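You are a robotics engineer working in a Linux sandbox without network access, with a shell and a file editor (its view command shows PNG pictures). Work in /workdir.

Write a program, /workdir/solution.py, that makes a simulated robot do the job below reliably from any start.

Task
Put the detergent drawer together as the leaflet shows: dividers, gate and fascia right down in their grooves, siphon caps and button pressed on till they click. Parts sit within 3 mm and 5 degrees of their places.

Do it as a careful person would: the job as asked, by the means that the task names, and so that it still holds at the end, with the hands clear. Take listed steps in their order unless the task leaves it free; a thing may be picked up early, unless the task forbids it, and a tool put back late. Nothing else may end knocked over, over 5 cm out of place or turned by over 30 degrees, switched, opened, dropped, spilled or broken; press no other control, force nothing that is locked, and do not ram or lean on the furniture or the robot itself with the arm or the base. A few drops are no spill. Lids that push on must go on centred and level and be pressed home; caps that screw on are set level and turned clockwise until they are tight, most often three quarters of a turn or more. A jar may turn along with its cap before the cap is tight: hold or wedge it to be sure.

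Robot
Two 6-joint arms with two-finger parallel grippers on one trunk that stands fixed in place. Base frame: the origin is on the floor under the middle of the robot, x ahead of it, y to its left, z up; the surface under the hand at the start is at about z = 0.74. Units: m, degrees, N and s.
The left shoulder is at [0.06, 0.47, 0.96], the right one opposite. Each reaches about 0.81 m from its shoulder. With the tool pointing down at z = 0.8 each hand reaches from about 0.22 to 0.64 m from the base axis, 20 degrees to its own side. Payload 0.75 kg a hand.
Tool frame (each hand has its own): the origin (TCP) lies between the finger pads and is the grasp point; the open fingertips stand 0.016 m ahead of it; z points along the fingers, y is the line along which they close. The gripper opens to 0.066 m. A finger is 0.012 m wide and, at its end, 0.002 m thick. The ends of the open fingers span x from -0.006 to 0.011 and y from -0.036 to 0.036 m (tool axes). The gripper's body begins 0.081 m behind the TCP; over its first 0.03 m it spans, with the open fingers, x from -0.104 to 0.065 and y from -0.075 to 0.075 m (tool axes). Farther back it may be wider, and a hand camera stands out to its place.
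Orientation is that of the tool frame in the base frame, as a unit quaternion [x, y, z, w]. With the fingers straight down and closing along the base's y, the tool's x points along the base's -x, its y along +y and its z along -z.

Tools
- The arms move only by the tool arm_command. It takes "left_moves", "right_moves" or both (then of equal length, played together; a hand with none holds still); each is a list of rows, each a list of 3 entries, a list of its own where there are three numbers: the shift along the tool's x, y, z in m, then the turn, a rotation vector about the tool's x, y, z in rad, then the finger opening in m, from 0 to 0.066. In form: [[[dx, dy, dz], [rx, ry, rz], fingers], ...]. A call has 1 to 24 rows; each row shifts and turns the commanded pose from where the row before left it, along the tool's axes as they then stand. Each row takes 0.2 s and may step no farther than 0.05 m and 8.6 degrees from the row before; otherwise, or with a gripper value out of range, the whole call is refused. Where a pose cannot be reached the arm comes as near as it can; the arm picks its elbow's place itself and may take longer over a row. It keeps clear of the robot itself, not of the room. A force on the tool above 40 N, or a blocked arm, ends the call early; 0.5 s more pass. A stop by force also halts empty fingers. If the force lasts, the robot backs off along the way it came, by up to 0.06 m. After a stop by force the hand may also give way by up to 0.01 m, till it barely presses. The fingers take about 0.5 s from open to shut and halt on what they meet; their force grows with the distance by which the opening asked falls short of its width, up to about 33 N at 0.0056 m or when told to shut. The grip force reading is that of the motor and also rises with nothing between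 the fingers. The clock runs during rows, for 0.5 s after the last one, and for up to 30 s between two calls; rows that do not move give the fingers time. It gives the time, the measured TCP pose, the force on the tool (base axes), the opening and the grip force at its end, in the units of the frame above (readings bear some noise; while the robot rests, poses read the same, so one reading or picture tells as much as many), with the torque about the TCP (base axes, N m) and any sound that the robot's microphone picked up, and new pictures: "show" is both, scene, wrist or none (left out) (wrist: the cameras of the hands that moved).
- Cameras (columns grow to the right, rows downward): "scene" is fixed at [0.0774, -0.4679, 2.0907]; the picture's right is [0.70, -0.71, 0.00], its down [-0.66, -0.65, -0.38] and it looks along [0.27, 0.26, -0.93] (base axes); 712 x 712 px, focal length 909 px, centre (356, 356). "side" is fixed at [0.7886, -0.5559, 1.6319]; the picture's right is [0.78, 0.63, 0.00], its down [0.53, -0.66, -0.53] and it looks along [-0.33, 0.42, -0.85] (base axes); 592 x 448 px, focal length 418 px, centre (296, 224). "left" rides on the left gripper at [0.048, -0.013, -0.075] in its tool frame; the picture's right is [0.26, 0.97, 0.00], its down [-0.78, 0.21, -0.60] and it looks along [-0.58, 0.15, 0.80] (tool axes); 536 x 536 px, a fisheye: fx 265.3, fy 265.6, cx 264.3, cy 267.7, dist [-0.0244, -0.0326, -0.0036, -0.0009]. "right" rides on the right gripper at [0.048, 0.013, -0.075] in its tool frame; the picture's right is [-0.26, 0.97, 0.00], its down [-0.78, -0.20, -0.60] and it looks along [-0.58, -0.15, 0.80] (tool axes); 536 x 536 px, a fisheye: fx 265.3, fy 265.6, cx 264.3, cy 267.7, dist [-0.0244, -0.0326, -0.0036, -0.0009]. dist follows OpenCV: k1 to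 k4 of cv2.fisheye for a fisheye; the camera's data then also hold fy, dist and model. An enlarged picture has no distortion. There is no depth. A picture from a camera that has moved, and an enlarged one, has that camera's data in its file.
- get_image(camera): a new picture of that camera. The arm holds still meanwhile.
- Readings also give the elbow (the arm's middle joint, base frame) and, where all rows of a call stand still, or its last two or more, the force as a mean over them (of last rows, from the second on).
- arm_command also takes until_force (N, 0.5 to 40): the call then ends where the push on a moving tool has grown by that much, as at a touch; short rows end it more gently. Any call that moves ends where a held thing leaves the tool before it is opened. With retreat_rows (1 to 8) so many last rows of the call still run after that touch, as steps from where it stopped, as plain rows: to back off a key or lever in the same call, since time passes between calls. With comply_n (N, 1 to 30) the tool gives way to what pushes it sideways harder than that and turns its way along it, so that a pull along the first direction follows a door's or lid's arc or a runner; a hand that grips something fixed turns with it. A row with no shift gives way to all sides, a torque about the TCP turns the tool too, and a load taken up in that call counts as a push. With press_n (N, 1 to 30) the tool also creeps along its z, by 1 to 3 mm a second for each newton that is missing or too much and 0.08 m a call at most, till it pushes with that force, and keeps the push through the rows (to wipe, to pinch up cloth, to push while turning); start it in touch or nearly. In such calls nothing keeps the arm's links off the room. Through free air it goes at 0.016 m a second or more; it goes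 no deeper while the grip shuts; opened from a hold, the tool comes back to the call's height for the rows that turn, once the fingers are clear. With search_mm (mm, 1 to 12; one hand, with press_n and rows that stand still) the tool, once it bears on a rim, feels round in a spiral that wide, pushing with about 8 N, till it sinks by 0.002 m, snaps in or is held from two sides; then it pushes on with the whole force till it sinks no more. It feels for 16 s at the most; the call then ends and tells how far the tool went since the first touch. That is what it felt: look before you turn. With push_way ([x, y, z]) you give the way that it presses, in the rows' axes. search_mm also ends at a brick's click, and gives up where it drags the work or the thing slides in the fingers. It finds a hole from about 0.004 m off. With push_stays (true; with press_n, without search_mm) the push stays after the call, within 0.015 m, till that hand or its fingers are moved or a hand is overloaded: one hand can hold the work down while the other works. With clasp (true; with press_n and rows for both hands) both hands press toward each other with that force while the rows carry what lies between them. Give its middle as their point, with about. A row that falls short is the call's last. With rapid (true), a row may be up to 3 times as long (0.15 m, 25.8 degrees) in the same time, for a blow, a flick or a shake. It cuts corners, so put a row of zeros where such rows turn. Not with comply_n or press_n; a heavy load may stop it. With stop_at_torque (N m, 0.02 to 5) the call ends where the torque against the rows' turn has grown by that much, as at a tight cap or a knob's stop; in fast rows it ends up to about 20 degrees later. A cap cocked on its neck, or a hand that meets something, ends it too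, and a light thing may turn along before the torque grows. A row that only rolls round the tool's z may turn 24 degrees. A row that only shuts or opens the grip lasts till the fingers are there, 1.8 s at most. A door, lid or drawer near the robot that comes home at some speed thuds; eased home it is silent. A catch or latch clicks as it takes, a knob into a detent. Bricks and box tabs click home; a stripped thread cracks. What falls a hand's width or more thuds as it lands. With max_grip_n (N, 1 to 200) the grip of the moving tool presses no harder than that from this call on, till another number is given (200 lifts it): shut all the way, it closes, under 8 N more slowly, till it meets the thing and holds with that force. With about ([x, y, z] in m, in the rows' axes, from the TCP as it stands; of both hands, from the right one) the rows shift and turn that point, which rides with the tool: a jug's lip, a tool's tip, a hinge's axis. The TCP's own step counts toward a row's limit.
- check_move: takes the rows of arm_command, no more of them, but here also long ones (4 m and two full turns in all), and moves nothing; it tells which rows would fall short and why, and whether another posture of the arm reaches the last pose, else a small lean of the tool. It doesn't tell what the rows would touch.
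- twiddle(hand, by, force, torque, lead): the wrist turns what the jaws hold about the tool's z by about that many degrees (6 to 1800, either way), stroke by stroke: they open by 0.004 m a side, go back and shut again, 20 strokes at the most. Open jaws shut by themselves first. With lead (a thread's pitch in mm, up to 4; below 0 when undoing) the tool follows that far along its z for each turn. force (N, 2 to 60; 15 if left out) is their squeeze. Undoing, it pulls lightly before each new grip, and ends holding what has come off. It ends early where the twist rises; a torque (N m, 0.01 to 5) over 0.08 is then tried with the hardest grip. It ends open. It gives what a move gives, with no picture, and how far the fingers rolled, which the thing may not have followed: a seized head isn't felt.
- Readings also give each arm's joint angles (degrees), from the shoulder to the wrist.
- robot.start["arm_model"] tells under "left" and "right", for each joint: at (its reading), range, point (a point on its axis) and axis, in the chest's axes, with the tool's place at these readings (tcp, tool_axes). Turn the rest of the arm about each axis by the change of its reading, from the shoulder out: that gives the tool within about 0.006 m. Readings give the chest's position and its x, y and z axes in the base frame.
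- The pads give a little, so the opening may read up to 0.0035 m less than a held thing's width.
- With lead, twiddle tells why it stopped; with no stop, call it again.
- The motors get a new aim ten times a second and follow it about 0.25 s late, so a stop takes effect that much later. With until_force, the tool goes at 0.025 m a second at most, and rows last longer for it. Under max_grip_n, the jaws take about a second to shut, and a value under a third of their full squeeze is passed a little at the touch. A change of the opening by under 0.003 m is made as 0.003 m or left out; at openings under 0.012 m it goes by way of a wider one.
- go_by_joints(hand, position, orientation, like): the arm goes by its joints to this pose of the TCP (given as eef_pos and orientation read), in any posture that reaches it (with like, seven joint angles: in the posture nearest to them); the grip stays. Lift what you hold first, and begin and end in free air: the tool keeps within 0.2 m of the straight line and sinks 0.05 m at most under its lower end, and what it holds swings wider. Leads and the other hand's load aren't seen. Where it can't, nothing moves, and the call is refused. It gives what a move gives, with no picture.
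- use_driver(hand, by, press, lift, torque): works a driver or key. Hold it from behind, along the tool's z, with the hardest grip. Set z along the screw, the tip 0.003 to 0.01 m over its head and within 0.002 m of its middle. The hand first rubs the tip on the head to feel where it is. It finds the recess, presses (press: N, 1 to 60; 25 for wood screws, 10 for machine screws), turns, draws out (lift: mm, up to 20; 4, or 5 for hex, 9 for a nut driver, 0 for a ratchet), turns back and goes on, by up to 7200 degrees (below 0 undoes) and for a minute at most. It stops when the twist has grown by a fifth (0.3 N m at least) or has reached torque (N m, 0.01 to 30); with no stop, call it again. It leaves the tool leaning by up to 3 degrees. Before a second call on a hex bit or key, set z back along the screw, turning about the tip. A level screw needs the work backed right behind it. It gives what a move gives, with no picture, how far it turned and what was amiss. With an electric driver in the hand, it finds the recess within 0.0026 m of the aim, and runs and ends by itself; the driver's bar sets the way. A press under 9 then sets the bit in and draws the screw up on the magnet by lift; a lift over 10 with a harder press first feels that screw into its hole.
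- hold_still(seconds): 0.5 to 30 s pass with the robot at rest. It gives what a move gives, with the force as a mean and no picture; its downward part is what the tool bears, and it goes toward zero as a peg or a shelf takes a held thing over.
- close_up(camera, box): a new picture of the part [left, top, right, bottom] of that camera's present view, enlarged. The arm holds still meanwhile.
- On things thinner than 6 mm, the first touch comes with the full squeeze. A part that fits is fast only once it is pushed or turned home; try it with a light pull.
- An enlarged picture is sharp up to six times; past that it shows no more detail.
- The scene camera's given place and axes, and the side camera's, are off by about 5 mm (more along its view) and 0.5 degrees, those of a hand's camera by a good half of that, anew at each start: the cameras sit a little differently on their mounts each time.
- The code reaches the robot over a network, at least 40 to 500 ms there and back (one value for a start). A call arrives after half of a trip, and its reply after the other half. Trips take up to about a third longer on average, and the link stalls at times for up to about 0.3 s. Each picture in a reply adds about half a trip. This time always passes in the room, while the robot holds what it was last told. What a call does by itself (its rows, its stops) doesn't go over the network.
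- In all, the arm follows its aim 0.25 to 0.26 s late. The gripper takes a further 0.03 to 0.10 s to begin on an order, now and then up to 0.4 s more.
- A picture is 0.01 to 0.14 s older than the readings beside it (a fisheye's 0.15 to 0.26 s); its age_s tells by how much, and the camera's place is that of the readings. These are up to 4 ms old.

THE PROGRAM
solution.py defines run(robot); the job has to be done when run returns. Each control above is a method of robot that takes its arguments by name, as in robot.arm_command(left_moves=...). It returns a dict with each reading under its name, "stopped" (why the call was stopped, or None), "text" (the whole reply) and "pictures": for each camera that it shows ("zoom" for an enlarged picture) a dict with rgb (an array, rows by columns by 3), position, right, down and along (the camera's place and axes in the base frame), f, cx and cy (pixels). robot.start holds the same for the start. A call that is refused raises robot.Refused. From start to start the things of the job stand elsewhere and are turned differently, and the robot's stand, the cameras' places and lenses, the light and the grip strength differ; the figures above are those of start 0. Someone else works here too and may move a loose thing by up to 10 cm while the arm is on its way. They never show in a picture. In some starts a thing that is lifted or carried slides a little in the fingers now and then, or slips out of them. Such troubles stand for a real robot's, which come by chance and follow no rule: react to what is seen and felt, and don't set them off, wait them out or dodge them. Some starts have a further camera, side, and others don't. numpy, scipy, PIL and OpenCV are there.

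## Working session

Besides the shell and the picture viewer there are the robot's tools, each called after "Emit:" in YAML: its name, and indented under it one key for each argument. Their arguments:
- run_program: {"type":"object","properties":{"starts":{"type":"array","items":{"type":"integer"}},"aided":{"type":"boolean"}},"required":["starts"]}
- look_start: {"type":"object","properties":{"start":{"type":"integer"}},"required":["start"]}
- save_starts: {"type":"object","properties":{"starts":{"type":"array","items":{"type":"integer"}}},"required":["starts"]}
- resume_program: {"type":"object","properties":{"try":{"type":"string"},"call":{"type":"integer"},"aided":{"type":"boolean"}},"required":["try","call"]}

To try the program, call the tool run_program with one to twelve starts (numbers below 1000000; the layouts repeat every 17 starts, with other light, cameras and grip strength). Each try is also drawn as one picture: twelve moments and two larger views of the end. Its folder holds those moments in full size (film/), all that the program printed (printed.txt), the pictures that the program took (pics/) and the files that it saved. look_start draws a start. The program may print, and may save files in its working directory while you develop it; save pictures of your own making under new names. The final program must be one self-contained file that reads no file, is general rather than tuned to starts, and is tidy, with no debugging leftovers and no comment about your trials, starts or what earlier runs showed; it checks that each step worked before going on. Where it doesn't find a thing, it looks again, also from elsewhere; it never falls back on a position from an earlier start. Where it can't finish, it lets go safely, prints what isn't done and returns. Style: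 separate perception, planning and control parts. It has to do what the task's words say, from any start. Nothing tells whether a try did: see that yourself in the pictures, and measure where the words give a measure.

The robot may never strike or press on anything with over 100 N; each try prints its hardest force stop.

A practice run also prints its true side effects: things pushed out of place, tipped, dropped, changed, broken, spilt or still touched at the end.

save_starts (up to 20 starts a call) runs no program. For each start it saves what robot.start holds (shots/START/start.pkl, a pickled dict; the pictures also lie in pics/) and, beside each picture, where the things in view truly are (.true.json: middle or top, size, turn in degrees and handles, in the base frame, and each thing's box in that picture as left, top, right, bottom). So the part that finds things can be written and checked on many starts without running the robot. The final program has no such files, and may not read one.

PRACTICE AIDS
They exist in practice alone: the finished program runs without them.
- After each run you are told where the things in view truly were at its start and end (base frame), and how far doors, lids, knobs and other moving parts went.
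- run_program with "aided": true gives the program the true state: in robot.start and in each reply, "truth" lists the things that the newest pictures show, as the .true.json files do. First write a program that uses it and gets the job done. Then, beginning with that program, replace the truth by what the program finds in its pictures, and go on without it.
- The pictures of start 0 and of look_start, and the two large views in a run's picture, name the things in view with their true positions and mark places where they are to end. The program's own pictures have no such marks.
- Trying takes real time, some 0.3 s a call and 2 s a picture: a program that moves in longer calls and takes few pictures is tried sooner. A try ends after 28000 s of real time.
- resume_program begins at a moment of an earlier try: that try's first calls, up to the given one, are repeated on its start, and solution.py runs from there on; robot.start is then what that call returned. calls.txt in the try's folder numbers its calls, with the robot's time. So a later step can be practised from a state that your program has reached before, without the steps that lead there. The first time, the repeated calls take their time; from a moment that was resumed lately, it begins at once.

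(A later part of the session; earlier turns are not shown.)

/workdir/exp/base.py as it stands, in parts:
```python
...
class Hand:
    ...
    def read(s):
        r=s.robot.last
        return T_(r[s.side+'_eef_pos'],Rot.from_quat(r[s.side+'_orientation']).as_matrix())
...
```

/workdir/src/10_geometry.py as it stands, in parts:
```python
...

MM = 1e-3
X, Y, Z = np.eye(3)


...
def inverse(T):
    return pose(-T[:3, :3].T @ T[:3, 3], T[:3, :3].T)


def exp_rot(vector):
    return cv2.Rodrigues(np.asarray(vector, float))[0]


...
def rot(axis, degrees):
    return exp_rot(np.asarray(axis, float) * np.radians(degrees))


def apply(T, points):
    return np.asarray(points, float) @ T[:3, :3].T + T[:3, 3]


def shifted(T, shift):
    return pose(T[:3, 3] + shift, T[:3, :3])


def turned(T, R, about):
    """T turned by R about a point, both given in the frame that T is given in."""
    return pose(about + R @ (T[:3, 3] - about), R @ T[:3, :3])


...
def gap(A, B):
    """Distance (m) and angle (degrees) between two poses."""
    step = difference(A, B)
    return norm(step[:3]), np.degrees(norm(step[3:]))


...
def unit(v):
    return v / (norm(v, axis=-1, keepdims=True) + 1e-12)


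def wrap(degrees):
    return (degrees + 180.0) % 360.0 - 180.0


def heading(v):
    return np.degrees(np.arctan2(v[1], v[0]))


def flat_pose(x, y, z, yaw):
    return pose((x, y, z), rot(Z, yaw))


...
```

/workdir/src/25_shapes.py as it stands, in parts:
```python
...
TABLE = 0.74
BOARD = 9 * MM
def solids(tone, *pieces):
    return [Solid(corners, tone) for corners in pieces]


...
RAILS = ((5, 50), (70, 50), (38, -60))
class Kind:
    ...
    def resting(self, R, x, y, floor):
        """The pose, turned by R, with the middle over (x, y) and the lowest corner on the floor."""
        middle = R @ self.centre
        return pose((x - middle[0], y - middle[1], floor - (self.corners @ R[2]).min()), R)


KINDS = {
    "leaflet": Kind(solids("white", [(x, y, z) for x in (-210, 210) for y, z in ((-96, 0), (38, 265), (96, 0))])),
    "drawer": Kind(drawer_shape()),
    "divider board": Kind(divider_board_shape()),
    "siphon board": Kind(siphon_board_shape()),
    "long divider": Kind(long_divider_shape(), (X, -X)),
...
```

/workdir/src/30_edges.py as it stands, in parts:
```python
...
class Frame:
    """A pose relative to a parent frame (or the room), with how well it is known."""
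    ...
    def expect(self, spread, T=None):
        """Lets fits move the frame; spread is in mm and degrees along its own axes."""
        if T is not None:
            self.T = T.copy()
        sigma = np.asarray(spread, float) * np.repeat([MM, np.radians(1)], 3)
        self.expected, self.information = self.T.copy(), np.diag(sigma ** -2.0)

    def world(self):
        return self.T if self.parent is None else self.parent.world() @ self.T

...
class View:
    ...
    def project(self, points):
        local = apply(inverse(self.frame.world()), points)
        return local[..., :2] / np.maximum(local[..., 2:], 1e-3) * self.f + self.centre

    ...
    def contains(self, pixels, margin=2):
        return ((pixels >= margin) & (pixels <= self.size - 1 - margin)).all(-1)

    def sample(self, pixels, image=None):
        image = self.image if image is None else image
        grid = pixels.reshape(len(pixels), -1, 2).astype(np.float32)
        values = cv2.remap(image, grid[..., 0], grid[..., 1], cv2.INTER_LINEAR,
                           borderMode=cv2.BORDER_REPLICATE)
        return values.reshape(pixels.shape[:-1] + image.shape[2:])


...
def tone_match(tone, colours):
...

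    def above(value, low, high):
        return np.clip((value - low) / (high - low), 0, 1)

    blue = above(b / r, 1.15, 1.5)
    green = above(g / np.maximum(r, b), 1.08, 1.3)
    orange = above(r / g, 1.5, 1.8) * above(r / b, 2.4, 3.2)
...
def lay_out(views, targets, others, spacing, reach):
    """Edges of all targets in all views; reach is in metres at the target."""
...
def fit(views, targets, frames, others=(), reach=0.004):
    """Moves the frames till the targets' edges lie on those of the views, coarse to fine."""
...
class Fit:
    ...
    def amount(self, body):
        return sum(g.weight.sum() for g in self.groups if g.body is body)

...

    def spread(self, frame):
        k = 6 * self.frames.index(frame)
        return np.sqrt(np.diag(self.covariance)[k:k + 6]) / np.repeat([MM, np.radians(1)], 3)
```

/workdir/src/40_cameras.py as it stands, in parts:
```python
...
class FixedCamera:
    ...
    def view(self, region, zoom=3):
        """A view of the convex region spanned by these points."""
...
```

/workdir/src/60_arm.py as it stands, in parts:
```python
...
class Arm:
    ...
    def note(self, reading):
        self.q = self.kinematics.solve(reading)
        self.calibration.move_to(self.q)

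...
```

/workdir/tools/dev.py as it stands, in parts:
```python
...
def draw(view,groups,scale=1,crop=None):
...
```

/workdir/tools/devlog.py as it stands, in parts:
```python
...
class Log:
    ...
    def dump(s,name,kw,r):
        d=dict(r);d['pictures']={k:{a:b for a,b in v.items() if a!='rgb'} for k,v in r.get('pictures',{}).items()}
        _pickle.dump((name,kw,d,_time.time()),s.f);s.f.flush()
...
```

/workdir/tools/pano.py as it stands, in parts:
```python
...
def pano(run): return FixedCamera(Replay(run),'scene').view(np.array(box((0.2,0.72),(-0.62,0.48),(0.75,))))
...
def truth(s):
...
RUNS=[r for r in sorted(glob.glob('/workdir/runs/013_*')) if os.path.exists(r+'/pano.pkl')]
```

View /workdir/view/a.png

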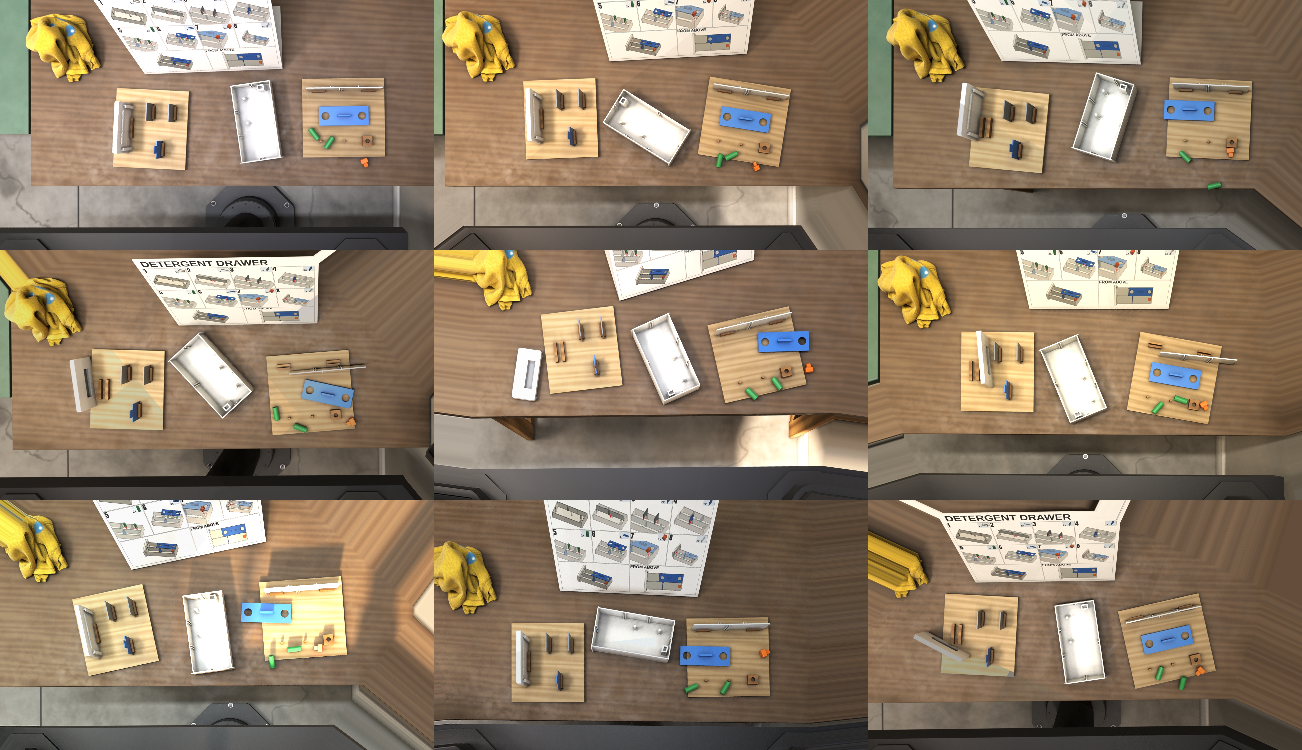

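```bash
cd /workdir && cat > src/45_survey.py <<'EOF'
# ======================================================================================
# Perception: finding the things on the table
# ======================================================================================

class Thing(Body):
    """One of the things of the job, and where it is believed to be."""

    def __init__(self, name, T):
        self.name, self.kind = name, KINDS[name]
        super().__init__(self.kind.solids, Frame(T))
        self.seated = False

    def pose(self):
        return self.frame.world()

    def middle(self):
        return apply(self.pose(), self.kind.centre)

    def corners(self):
        return apply(self.pose(), self.kind.corners)

    def attach(self, parent, T):
        self.frame.parent, self.frame.T = parent, T.copy()

    def loosen(self, shift, tilt, lift, turn):
        """Lets fits move it about its middle: mm sideways, degrees of tilt, mm up, degrees round z."""
        self.frame.expect(np.ones(6))
        R = self.pose()[:3, :3]
        in_room = np.block([[R, R @ np.cross(np.eye(3), self.kind.centre).T], [np.zeros((3, 3)), R]])
        sigma = np.array([shift, shift, lift, tilt, tilt, turn]) * MM_DEG
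        self.frame.information = in_room.T @ np.diag(sigma ** -2.0) @ in_room


def ground(boards, points):
    """Height of the table, or of a board on it, under each point."""
    height = np.full(len(points), TABLE)
    for board in boards:
        local = apply(inverse(board.pose()), points)
        height[(np.abs(local[:, :2]) < board.solids[0].corners.max(0)[:2]).all(1)] = TABLE + BOARD
    return height


def come_to_rest(kind, T, boards):
    """T set down on the table and the boards; over a board's edge it tips."""
    weights = np.random.default_rng(0).dirichlet(np.full(len(kind.corners), 1.5 / len(kind.corners)), 600)
    skin = np.vstack([kind.corners, weights @ kind.corners])
    points, middle = apply(T, skin), apply(T, kind.centre)
    floor = ground(boards, points)
    if floor.min() < floor.max():
        sunk = np.c_[points[:, :2] - middle[:2], floor - points[:, 2]]
        planes = ConvexHull(sunk, qhull_options="QJ").equations
        planes = planes[planes[:, 2] > 0.8]
        if len(planes):
            normal = planes[np.argmin(-planes[:, 3] / planes[:, 2]), :3]
            T = turned(T, exp_rot(np.cross(Z, normal)), middle)
            points = apply(T, skin)
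    return shifted(T, Z * (ground(boards, points) - points[:, 2]).max())


class Chart:
    """A view laid flat on the table, with a map of where it shows each tone."""

    LOW, HIGH, CELL = np.array([0.1, -0.75]), np.array([0.95, 0.65]), 0.001

    def __init__(self, view):
        self.eye = view.frame.world()[:3, 3]
        x, y = np.meshgrid(*(np.arange(a, b, self.CELL) for a, b in zip(self.LOW, self.HIGH)))
        points = np.stack([x, y, np.full_like(x, TABLE + BOARD)], -1)
        pixels = view.project(points)
        self.seen = view.contains(pixels) & (apply(inverse(view.frame.world()), points)[..., 2] > 0.02)
        r, g, b = np.moveaxis(view.sample(pixels) + 6, -1, 0)
        warm = self.seen & (b < 0.8 * r) & (g < 0.95 * r) & (b > 0.4 * r)
        wood = np.median((b / r)[warm]) if warm.any() else 0.65
        blue, green = ramp(b / r, 1.2, 1.45), ramp(g / np.maximum(r, b), 1.06, 1.2)
        pale = ramp(b / r / wood, 1.1, 1.25) * (1 - blue) * (1 - green)
        table = self._table(warm & (pale < 0.5))
        light = np.log(g / np.median(g[table]))
        self.maps = {"blue": blue, "green": green, "orange": ramp(r / g, 1.4, 1.7) * ramp(r / b / 1.5 * wood, 1.2, 1.5),
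                     "white": pale * ramp(light, -0.6, 0.1), "grey": pale, "wood": np.clip(light, -1, 1.2) * 1.5,
                     "yellow": ramp(g / b * wood, 1.4, 1.7) * ramp(g / r, 0.7, 0.75)}
        for tone, values in self.maps.items():
            self.maps[tone] = (values * (table if tone != "wood" else self.seen)).astype(np.float32)

    def _table(self, wooden):
        wooden = cv2.morphologyEx(wooden.astype(np.uint8), cv2.MORPH_OPEN, np.ones((9, 9), np.uint8))
        outlines = cv2.findContours(wooden, cv2.RETR_EXTERNAL, cv2.CHAIN_APPROX_SIMPLE)[0]
        if not outlines:
            return self.seen
        table = np.zeros(wooden.shape, np.uint8)
        cv2.fillConvexPoly(table, cv2.convexHull(max(outlines, key=cv2.contourArea)), 1)
        return cv2.dilate(table, np.ones((13, 13), np.uint8)).astype(bool) & self.seen

    def cells(self, points):
        """Where points show on the chart, as column and row."""
        share = (TABLE + BOARD - self.eye[2]) / np.minimum(points[:, 2:] - self.eye[2], -0.02)
        return (self.eye[:2] + share * (points[:, :2] - self.eye[:2]) - self.LOW) / self.CELL

    def point(self, cell, height):
        flat = np.r_[self.LOW + np.asarray(cell) * self.CELL, TABLE + BOARD]
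        return self.eye + (flat - self.eye) * (height - self.eye[2]) / (flat[2] - self.eye[2])

    def strike_out(self, thing, margin=3):
        hull = cv2.convexHull(np.round(self.cells(thing.corners())).astype(np.int32))
        for tone in (("wood",) if thing.kind.tone == "wood" else set(self.maps) - {"wood"}):
            cv2.fillConvexPoly(self.maps[tone], hull, 0.0)
            if thing.kind.tone != "wood":
                cv2.polylines(self.maps[tone], [hull], True, 0.0, 2 * margin)

    def blobs(self, tone, least, count=4):
        """The cells of the largest patches of a tone."""
        mask = cv2.morphologyEx((self.maps[tone] > 0.5).astype(np.uint8), cv2.MORPH_CLOSE, np.ones((5, 5), np.uint8))
        _, labels, stats, _ = cv2.connectedComponentsWithStats(mask)
        order = 1 + np.argsort(-stats[1:, cv2.CC_STAT_AREA])[:count]
        return [np.argwhere(labels == k)[:, ::-1] for k in order if stats[k, cv2.CC_STAT_AREA] >= least]

    def guesses(self, kind, boards, count):
        """Resting poses whose outline best matches the map of the thing's tone."""
        step = 1 if kind.radius < 0.05 else 2 if kind.radius < 0.12 else 4
        values = cv2.resize(self.maps[kind.tone], None, fx=1 / step, fy=1 / step, interpolation=cv2.INTER_AREA)
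        half = int(1.5 * kind.radius / self.CELL / step) + 6
        values = cv2.copyMakeBorder(values, 2 * half, 2 * half, 2 * half, 2 * half, cv2.BORDER_CONSTANT)
        patches = ([np.argwhere(self.seen)[::97, ::-1]] if kind.tone == "wood"
                   else self.blobs(kind.tone, 1500 * kind.radius))
        found = []
        for cells in patches:
            low, high = cells.min(0) // step, cells.max(0) // step + 1
            window = values[low[1] + half:high[1] + 3 * half, low[0] + half:high[0] + 3 * half]
            spot = self.point(cells.mean(0), TABLE + BOARD)
            floor = ground(boards, spot[None])[0]
            for rest in kind.rests:
                span = 360 / (kind.turns if rest[2, 2] > 0.5 else 1)
                for yaw in np.arange(0, span, 10 if step == 1 else 4):
                    T = kind.resting(rot(Z, yaw) @ rest, *spot[:2], floor)
                    middle = apply(T, kind.centre)
                    template = self._template(kind, T, self.cells(middle[None])[0], step, half)
                    _, best, _, at = cv2.minMaxLoc(cv2.matchTemplate(window, template, cv2.TM_CCORR))
                    there = self.point((low + at) * step + (step - 1) / 2, middle[2])
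                    found.append((best, shifted(T, there - middle)))
        return self._distinct(kind, sorted(found, key=lambda guess: -guess[0]), count)

    def _template(self, kind, T, centre, step, half):
        inside = np.zeros((2 * half + 1,) * 2, np.uint8)
        for solid in kind.solids:
            cells = (self.cells(apply(T, solid.corners)) - centre) / step + half
            cv2.fillConvexPoly(inside, cv2.convexHull(np.round(cells * 8).astype(np.int32)), 1, shift=3)
        rim = np.ones((7, 7), np.uint8)
        outside = cv2.dilate(inside, rim) - inside
        inside = inside - cv2.erode(inside, rim) * (kind.tone == "wood")
        return (inside / max(inside.sum(), 1) - outside / max(outside.sum(), 1)).astype(np.float32)

    @staticmethod
    def _distinct(kind, ranked, count):
        kept = []
        for quality, T in ranked:
            if len(kept) == count or quality < max(0.12, 0.6 * ranked[0][0]):
                break
            if all(gap(T, other)[1] > 25 or gap(T, other)[0] > 0.6 * kind.radius for other in kept):
                kept.append(T)
        return kept


def best_fit(views, thing, guesses, others, reach=0.006):
    """Tries the thing at each guess and leaves it at the best; tells that one's score."""
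    best = (-np.inf, 0.0, thing.frame.T)
    for T in guesses:
        thing.frame.T = T
        if thing.name in FURNITURE:
            thing.loosen(15, 0.05, 0.05, 5)
        else:
            thing.loosen(8, 3, 1, 8)
        outcome = fit(views, [thing], [thing.frame], others, reach)
        if outcome.merit(thing) > best[0]:
            best = (outcome.merit(thing), outcome.score(thing), thing.frame.T)
    thing.frame.T = best[2]
    return best[1]


def find(name, view, chart, known):
    """The thing of that name which the view shows beside the known ones, or None."""
    kind, boards = KINDS[name], [t for t in known if t.kind.tone == "wood"]
    guesses = chart.guesses(kind, boards, 6 if kind.tone == "wood" else 4)
    if name in FURNITURE:
        guesses = [shifted(T, Z * (TABLE - T[2, 3])) for T in guesses]
    else:
        guesses = [come_to_rest(kind, T, boards) for T in guesses]
    if name == "short divider":
        guesses += [board.pose() @ flat_pose(x * MM, y * MM, BOARD, 90) for board in boards
                    if board.name == "divider board" for x, y in RAILS]
    guesses = [T for T in guesses if all(norm(apply(T, kind.centre) - t.middle()) > 0.3 * kind.radius
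                                         for t in known if t.kind.tone != "wood" or kind.tone == "wood")]
    if not guesses:
        return None
    thing = Thing(name, guesses[0])
    best_fit([view], thing, guesses, known, 0.012 if name in FURNITURE else 0.005)
    T, middle = thing.pose(), thing.middle()
    turns = (0, 90, 180, 270) if kind.tone == "wood" else (0, 180)
    twins = [turned(T, rot(Z, turn), middle) for turn in turns]
    if name not in FURNITURE:
        twins = [T] + [come_to_rest(kind, turned(twin, level(twin), middle), boards) for twin in twins]
    score = best_fit([view], thing, twins, known, 0.012 if kind.tone == "wood" else 0.004)
    note("find", name, round(score, 2))  #DEV
    return thing if score > 0.3 else None


def level(T):
    """The smallest turn that makes one of T's axes upright."""
    axis = T[:3, np.argmax(np.abs(T[2, :3]))]
    across = np.cross(axis * np.sign(axis[2]), Z)
    return exp_rot(unit(across) * np.arcsin(min(norm(across), 1.0)))
EOF
python3 - <<'EOF'
import re
s=open('/workdir/src/10_geometry.py').read()
s=s.replace('MM = 1e-3\n','MM = 1e-3\nMM_DEG = np.repeat([MM, np.radians(1)], 3)\n')
s=s.replace('def wrap(','def ramp(value, low, high):\n    return np.clip((value - low) / (high - low), 0, 1)\n\n\ndef wrap(')
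open('/workdir/src/10_geometry.py','w').write(s)
s=open('/workdir/src/30_edges.py').read()
s=s.replace('''
    def above(value, low, high):
        return np.clip((value - low) / (high - low), 0, 1)

''','').replace('above(','ramp(').replace('np.repeat([MM, np.radians(1)], 3)','MM_DEG')
s=s.replace('''    def spread(self, frame):''','''    def merit(self, body):
        """Edges borne out less edges missed: for choosing between rival poses."""
        return (self.score(body) - 0.3) * (self.amount(body) + 3)

    def spread(self, frame):''')
open('/workdir/src/30_edges.py','w').write(s)
s=open('/workdir/src/25_shapes.py').read()
s+='FURNITURE = ("leaflet", "drawer", "divider board", "siphon board")\n'
open('/workdir/src/25_shapes.py','w').write(s)
open('/workdir/src/05_dev.py','w').write('''def note(*words):  #DEV
    pass  #DEV
''')
EOF
cat > exp/surv.py <<'EOF'
import sys,time;sys.path.insert(0,'tools')
from pano import *
import pano as PP
ORDER=['leaflet','drawer','siphon board','divider board','cover','gate','cap','cap','button','fascia','long divider','short divider','short divider']
ims=[]
for r in RUNS:
    s=int(r.split('start')[1])
    if sys.argv[1:] and str(s) not in sys.argv[1:]: continue
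    t0=time.time();v=pano(r);c=Chart(v);known=[];tr=truth(s);o=[];sc=[]
    find.__globals__['note']=lambda *a: sc.append(a[2])
    for n in ORDER:
        sc.clear();t=find(n,v,c,known)
        if t is None: o.append(f'{n[:4]}:NONE{sc}');continue
        known.append(t);c.strike_out(t)
        m=[x for x in tr if x['kind']==n]
        if not m: o.append(f'{n[:4]}:?{sc[0]}');continue
        x=min(m,key=lambda x:norm(x['centre']-t.middle()));d=norm((x['centre']-t.middle())[:2])/MM
        a=wrap(heading(t.pose()[:3,0])-x['yaw']);bad=d>22 or (n in('drawer','long divider','siphon board','divider board','leaflet') and abs(a)>5)
        o.append(f'{n[:4]}:{sc[0]:.2f}'+(f'[BAD {d:.0f} {a:.0f}]' if bad else ''))
    print(s,'%.0fs'%(time.time()-t0),' '.join(o),flush=True)
    pickle.dump([(t.name,t.pose()) for t in known],open(r+'/found.pkl','wb'))
    g=lay_out([v],known,[],6,0.002);im=np.clip(draw(v,g),0,255).astype(np.uint8);cv2.imwrite(f'view/s{s}.png',im)
EOF
python3 exp/surv.py
```

```text
17 8s leaf:0.48 draw:0.74 siph:0.36[BAD 601 -4] divi:NONE[np.float64(0.02)] cove:0.74 gate:0.48 cap:0.76 cap:0.77 butt:0.59 fasc:0.67 long:0.42[BAD 486 2] shor:0.49 shor:0.49[BAD 472 -176]
18 8s leaf:NONE[np.float64(0.1)] draw:0.70 siph:0.53 divi:0.45 cove:0.73 gate:0.38[BAD 515 -178] cap:0.71 cap:0.63 butt:0.62 fasc:0.62 long:0.77 shor:0.34 shor:0.33
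19 8s leaf:NONE[np.float64(0.19)] draw:0.66 siph:0.31[BAD 628 -2] divi:NONE[np.float64(0.03)] cove:0.64 gate:0.56 cap:0.67 cap:0.67 butt:0.41 fasc:0.62 long:0.42[BAD 343 3] shor:0.72[BAD 447 -178] shor:0.62
21 8s leaf:?0.61 draw:0.71 siph:NONE[np.float64(0.06)] divi:NONE[np.float64(0.06)] cove:0.71 gate:NONE[np.float64(0.28)] cap:0.72 cap:0.73 butt:NONE[np.float64(0.24)] fasc:0.54 long:0.47[BAD 569 176] shor:0.40[BAD 405 -177] shor:0.31[BAD 512 -178]
22 9s leaf:NONE[np.float64(0.05)] draw:0.59 siph:0.55[BAD 24 0] divi:0.65 cove:0.69[BAD 26 -0] gate:0.35[BAD 528 8] cap:0.76[BAD 23 96] cap:0.66[BAD 22 82] butt:0.62[BAD 25 -59] fasc:0.84 long:0.78[BAD 23 -0] shor:0.53 shor:0.50
23 7s leaf:?0.35 draw:0.67 siph:0.64 divi:0.61 cove:0.71 gate:0.52 cap:0.82 cap:0.72 butt:0.61 fasc:0.52 long:0.64 shor:NONE[np.float64(0.06)] shor:NONE[np.float64(0.06)]
24 7s leaf:?0.31 draw:0.64 siph:0.32[BAD 418 98] divi:NONE[np.float64(0.28)] cove:0.73 gate:0.42 cap:0.66 cap:0.51 butt:NONE[] fasc:0.50 long:0.58 shor:0.36[BAD 381 -9] shor:0.46[BAD 245 170]
25 8s leaf:0.44 draw:0.80 siph:NONE[np.float64(0.08)] divi:0.53 cove:0.77 gate:0.50 cap:0.72 cap:0.67 butt:0.54 fasc:0.64 long:0.70 shor:0.59 shor:0.47
26 8s leaf:0.73 draw:0.57 siph:0.65 divi:0.41 cove:0.62 gate:0.31 cap:0.78 cap:0.62 butt:0.51 fasc:NONE[np.float64(0.1)] long:NONE[np.float64(0.28)] shor:0.34 shor:0.33
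27 7s leaf:0.52 draw:0.41 siph:NONE[0.0] divi:NONE[0.0] cove:0.76 gate:0.43 cap:0.68 cap:0.61 butt:0.59 fasc:0.49 long:0.59 shor:0.36[BAD 336 -1] shor:0.31[BAD 395 177]
31 8s leaf:?0.47 draw:0.56 siph:0.39 divi:0.38 cove:0.71 gate:0.43 cap:0.71 cap:0.62 butt:0.72 fasc:0.85 long:0.78 shor:0.50 shor:0.49
```

```bash
cd /workdir && ls -la . src tools exp && wc -l src/*.py
```

```text
.:
total 84
drwxr-xr-x 10 agent agent  4096 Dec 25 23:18 .
drwxr-xr-x 22 root  root   4096 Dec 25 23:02 ..
drwxr-xr-x  2 agent agent  4096 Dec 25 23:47 exp
drwxr-xr-x  2 agent agent  4096 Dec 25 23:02 pics
drwxr-xr-x 25 agent agent  4096 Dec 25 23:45 runs
drwxr-xr-x 19 agent agent  4096 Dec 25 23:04 shots
-rw-r--r--  1 agent agent 39436 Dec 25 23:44 solution.py
drwxr-xr-x  2 agent agent  4096 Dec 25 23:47 src
drwxr-xr-x  3 agent agent  4096 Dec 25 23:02 start0
drwxr-xr-x  2 agent agent  4096 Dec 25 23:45 tools
drwxr-xr-x  2 agent agent  4096 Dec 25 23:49 view

exp:
total 148
drwxr-xr-x  2 agent agent 4096 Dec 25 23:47 .
drwxr-xr-x 10 agent agent 4096 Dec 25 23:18 ..
-rw-r--r--  1 agent agent 1512 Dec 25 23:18 armerr.py
-rw-r--r--  1 agent agent 3246 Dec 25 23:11 base.py
-rw-r--r--  1 agent agent 1019 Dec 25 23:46 col.py
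-rw-r--r--  1 agent agent 5127 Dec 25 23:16 drawer.pkl
-rw-r--r--  1 agent agent 5283 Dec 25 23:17 drawer2.pkl
-rw-r--r--  1 agent agent 1117 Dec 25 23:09 e1.py
-rw-r--r--  1 agent agent  550 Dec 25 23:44 e10.py
-rw-r--r--  1 agent agent  839 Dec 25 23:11 e2.py
-rw-r--r--  1 agent agent 1245 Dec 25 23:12 e3.py
-rw-r--r--  1 agent agent 1304 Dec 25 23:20 e4.py
-rw-r--r--  1 agent agent  591 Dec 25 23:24 e5.py
-rw-r--r--  1 agent agent 1009 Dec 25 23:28 e6.py
-rw-r--r--  1 agent agent 1006 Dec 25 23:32 e7.py
-rw-r--r--  1 agent agent 1686 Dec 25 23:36 e8.py
-rw-r--r--  1 agent agent  977 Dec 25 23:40 e9.py
-rw-r--r--  1 agent agent 1144 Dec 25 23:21 fric.py
-rw-r--r--  1 agent agent 1109 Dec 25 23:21 grip.py
-rw-r--r--  1 agent agent 1052 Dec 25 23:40 kp.py
-rw-r--r--  1 agent agent 2062 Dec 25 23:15 m_drawer.py
-rw-r--r--  1 agent agent 1034 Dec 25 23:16 m_drawer2.py
-rw-r--r--  1 agent agent 1581 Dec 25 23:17 m_drawer3.py
-rw-r--r--  1 agent agent 2773 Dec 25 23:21 m_finger.py
-rw-r--r--  1 agent agent 3776 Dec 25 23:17 m_parts.py
-rw-r--r--  1 agent agent 1665 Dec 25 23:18 m_parts2.py
-rw-r--r--  1 agent agent 1073 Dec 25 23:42 rect.py
-rw-r--r--  1 agent agent  833 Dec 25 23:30 stair.py
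-rw-r--r--  1 agent agent 1170 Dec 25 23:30 stair2.py
-rw-r--r--  1 agent agent  622 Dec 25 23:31 stair3.py
-rw-r--r--  1 agent agent 1410 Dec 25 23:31 stair4.py
-rw-r--r--  1 agent agent 1633 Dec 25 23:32 stair5.py
-rw-r--r--  1 agent agent 1313 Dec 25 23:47 surv.py
-rw-r--r--  1 agent agent  670 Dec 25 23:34 sweep.py
-rw-r--r--  1 agent agent 2078 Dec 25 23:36 sweep2.py

src:
total 80
drwxr-xr-x  2 agent agent  4096 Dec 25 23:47 .
drwxr-xr-x 10 agent agent  4096 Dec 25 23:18 ..
-rw-r--r--  1 agent agent   250 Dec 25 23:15 00_head.py
-rw-r--r--  1 agent agent    39 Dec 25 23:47 05_dev.py
-rw-r--r--  1 agent agent  4154 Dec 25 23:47 10_geometry.py
-rw-r--r--  1 agent agent  3325 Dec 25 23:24 20_kinematics.py
-rw-r--r--  1 agent agent  5550 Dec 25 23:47 25_shapes.py
-rw-r--r--  1 agent agent 14972 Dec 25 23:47 30_edges.py
-rw-r--r--  1 agent agent  2441 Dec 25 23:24 35_calibration.py
-rw-r--r--  1 agent agent  2973 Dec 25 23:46 40_cameras.py
-rw-r--r--  1 agent agent 10800 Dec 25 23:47 45_survey.py
-rw-r--r--  1 agent agent  4767 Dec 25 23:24 60_arm.py

tools:
total 28
drwxr-xr-x  2 agent agent 4096 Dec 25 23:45 .
drwxr-xr-x 10 agent agent 4096 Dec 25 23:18 ..
-rw-r--r--  1 agent agent 1314 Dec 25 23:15 dev.py
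-rw-r--r--  1 agent agent  661 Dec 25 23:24 devlog.py
-rw-r--r--  1 agent agent  617 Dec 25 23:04 mont.py
-rw-r--r--  1 agent agent 1519 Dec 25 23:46 pano.py
-rw-r--r--  1 agent agent 2794 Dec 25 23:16 pfit.py
   10 src/00_head.py
    2 src/05_dev.py
  135 src/10_geometry.py
   62 src/20_kinematics.py
  119 src/25_shapes.py
  305 src/30_edges.py
   57 src/35_calibration.py
   53 src/40_cameras.py
  209 src/45_survey.py
   99 src/60_arm.py
 1051 total
```

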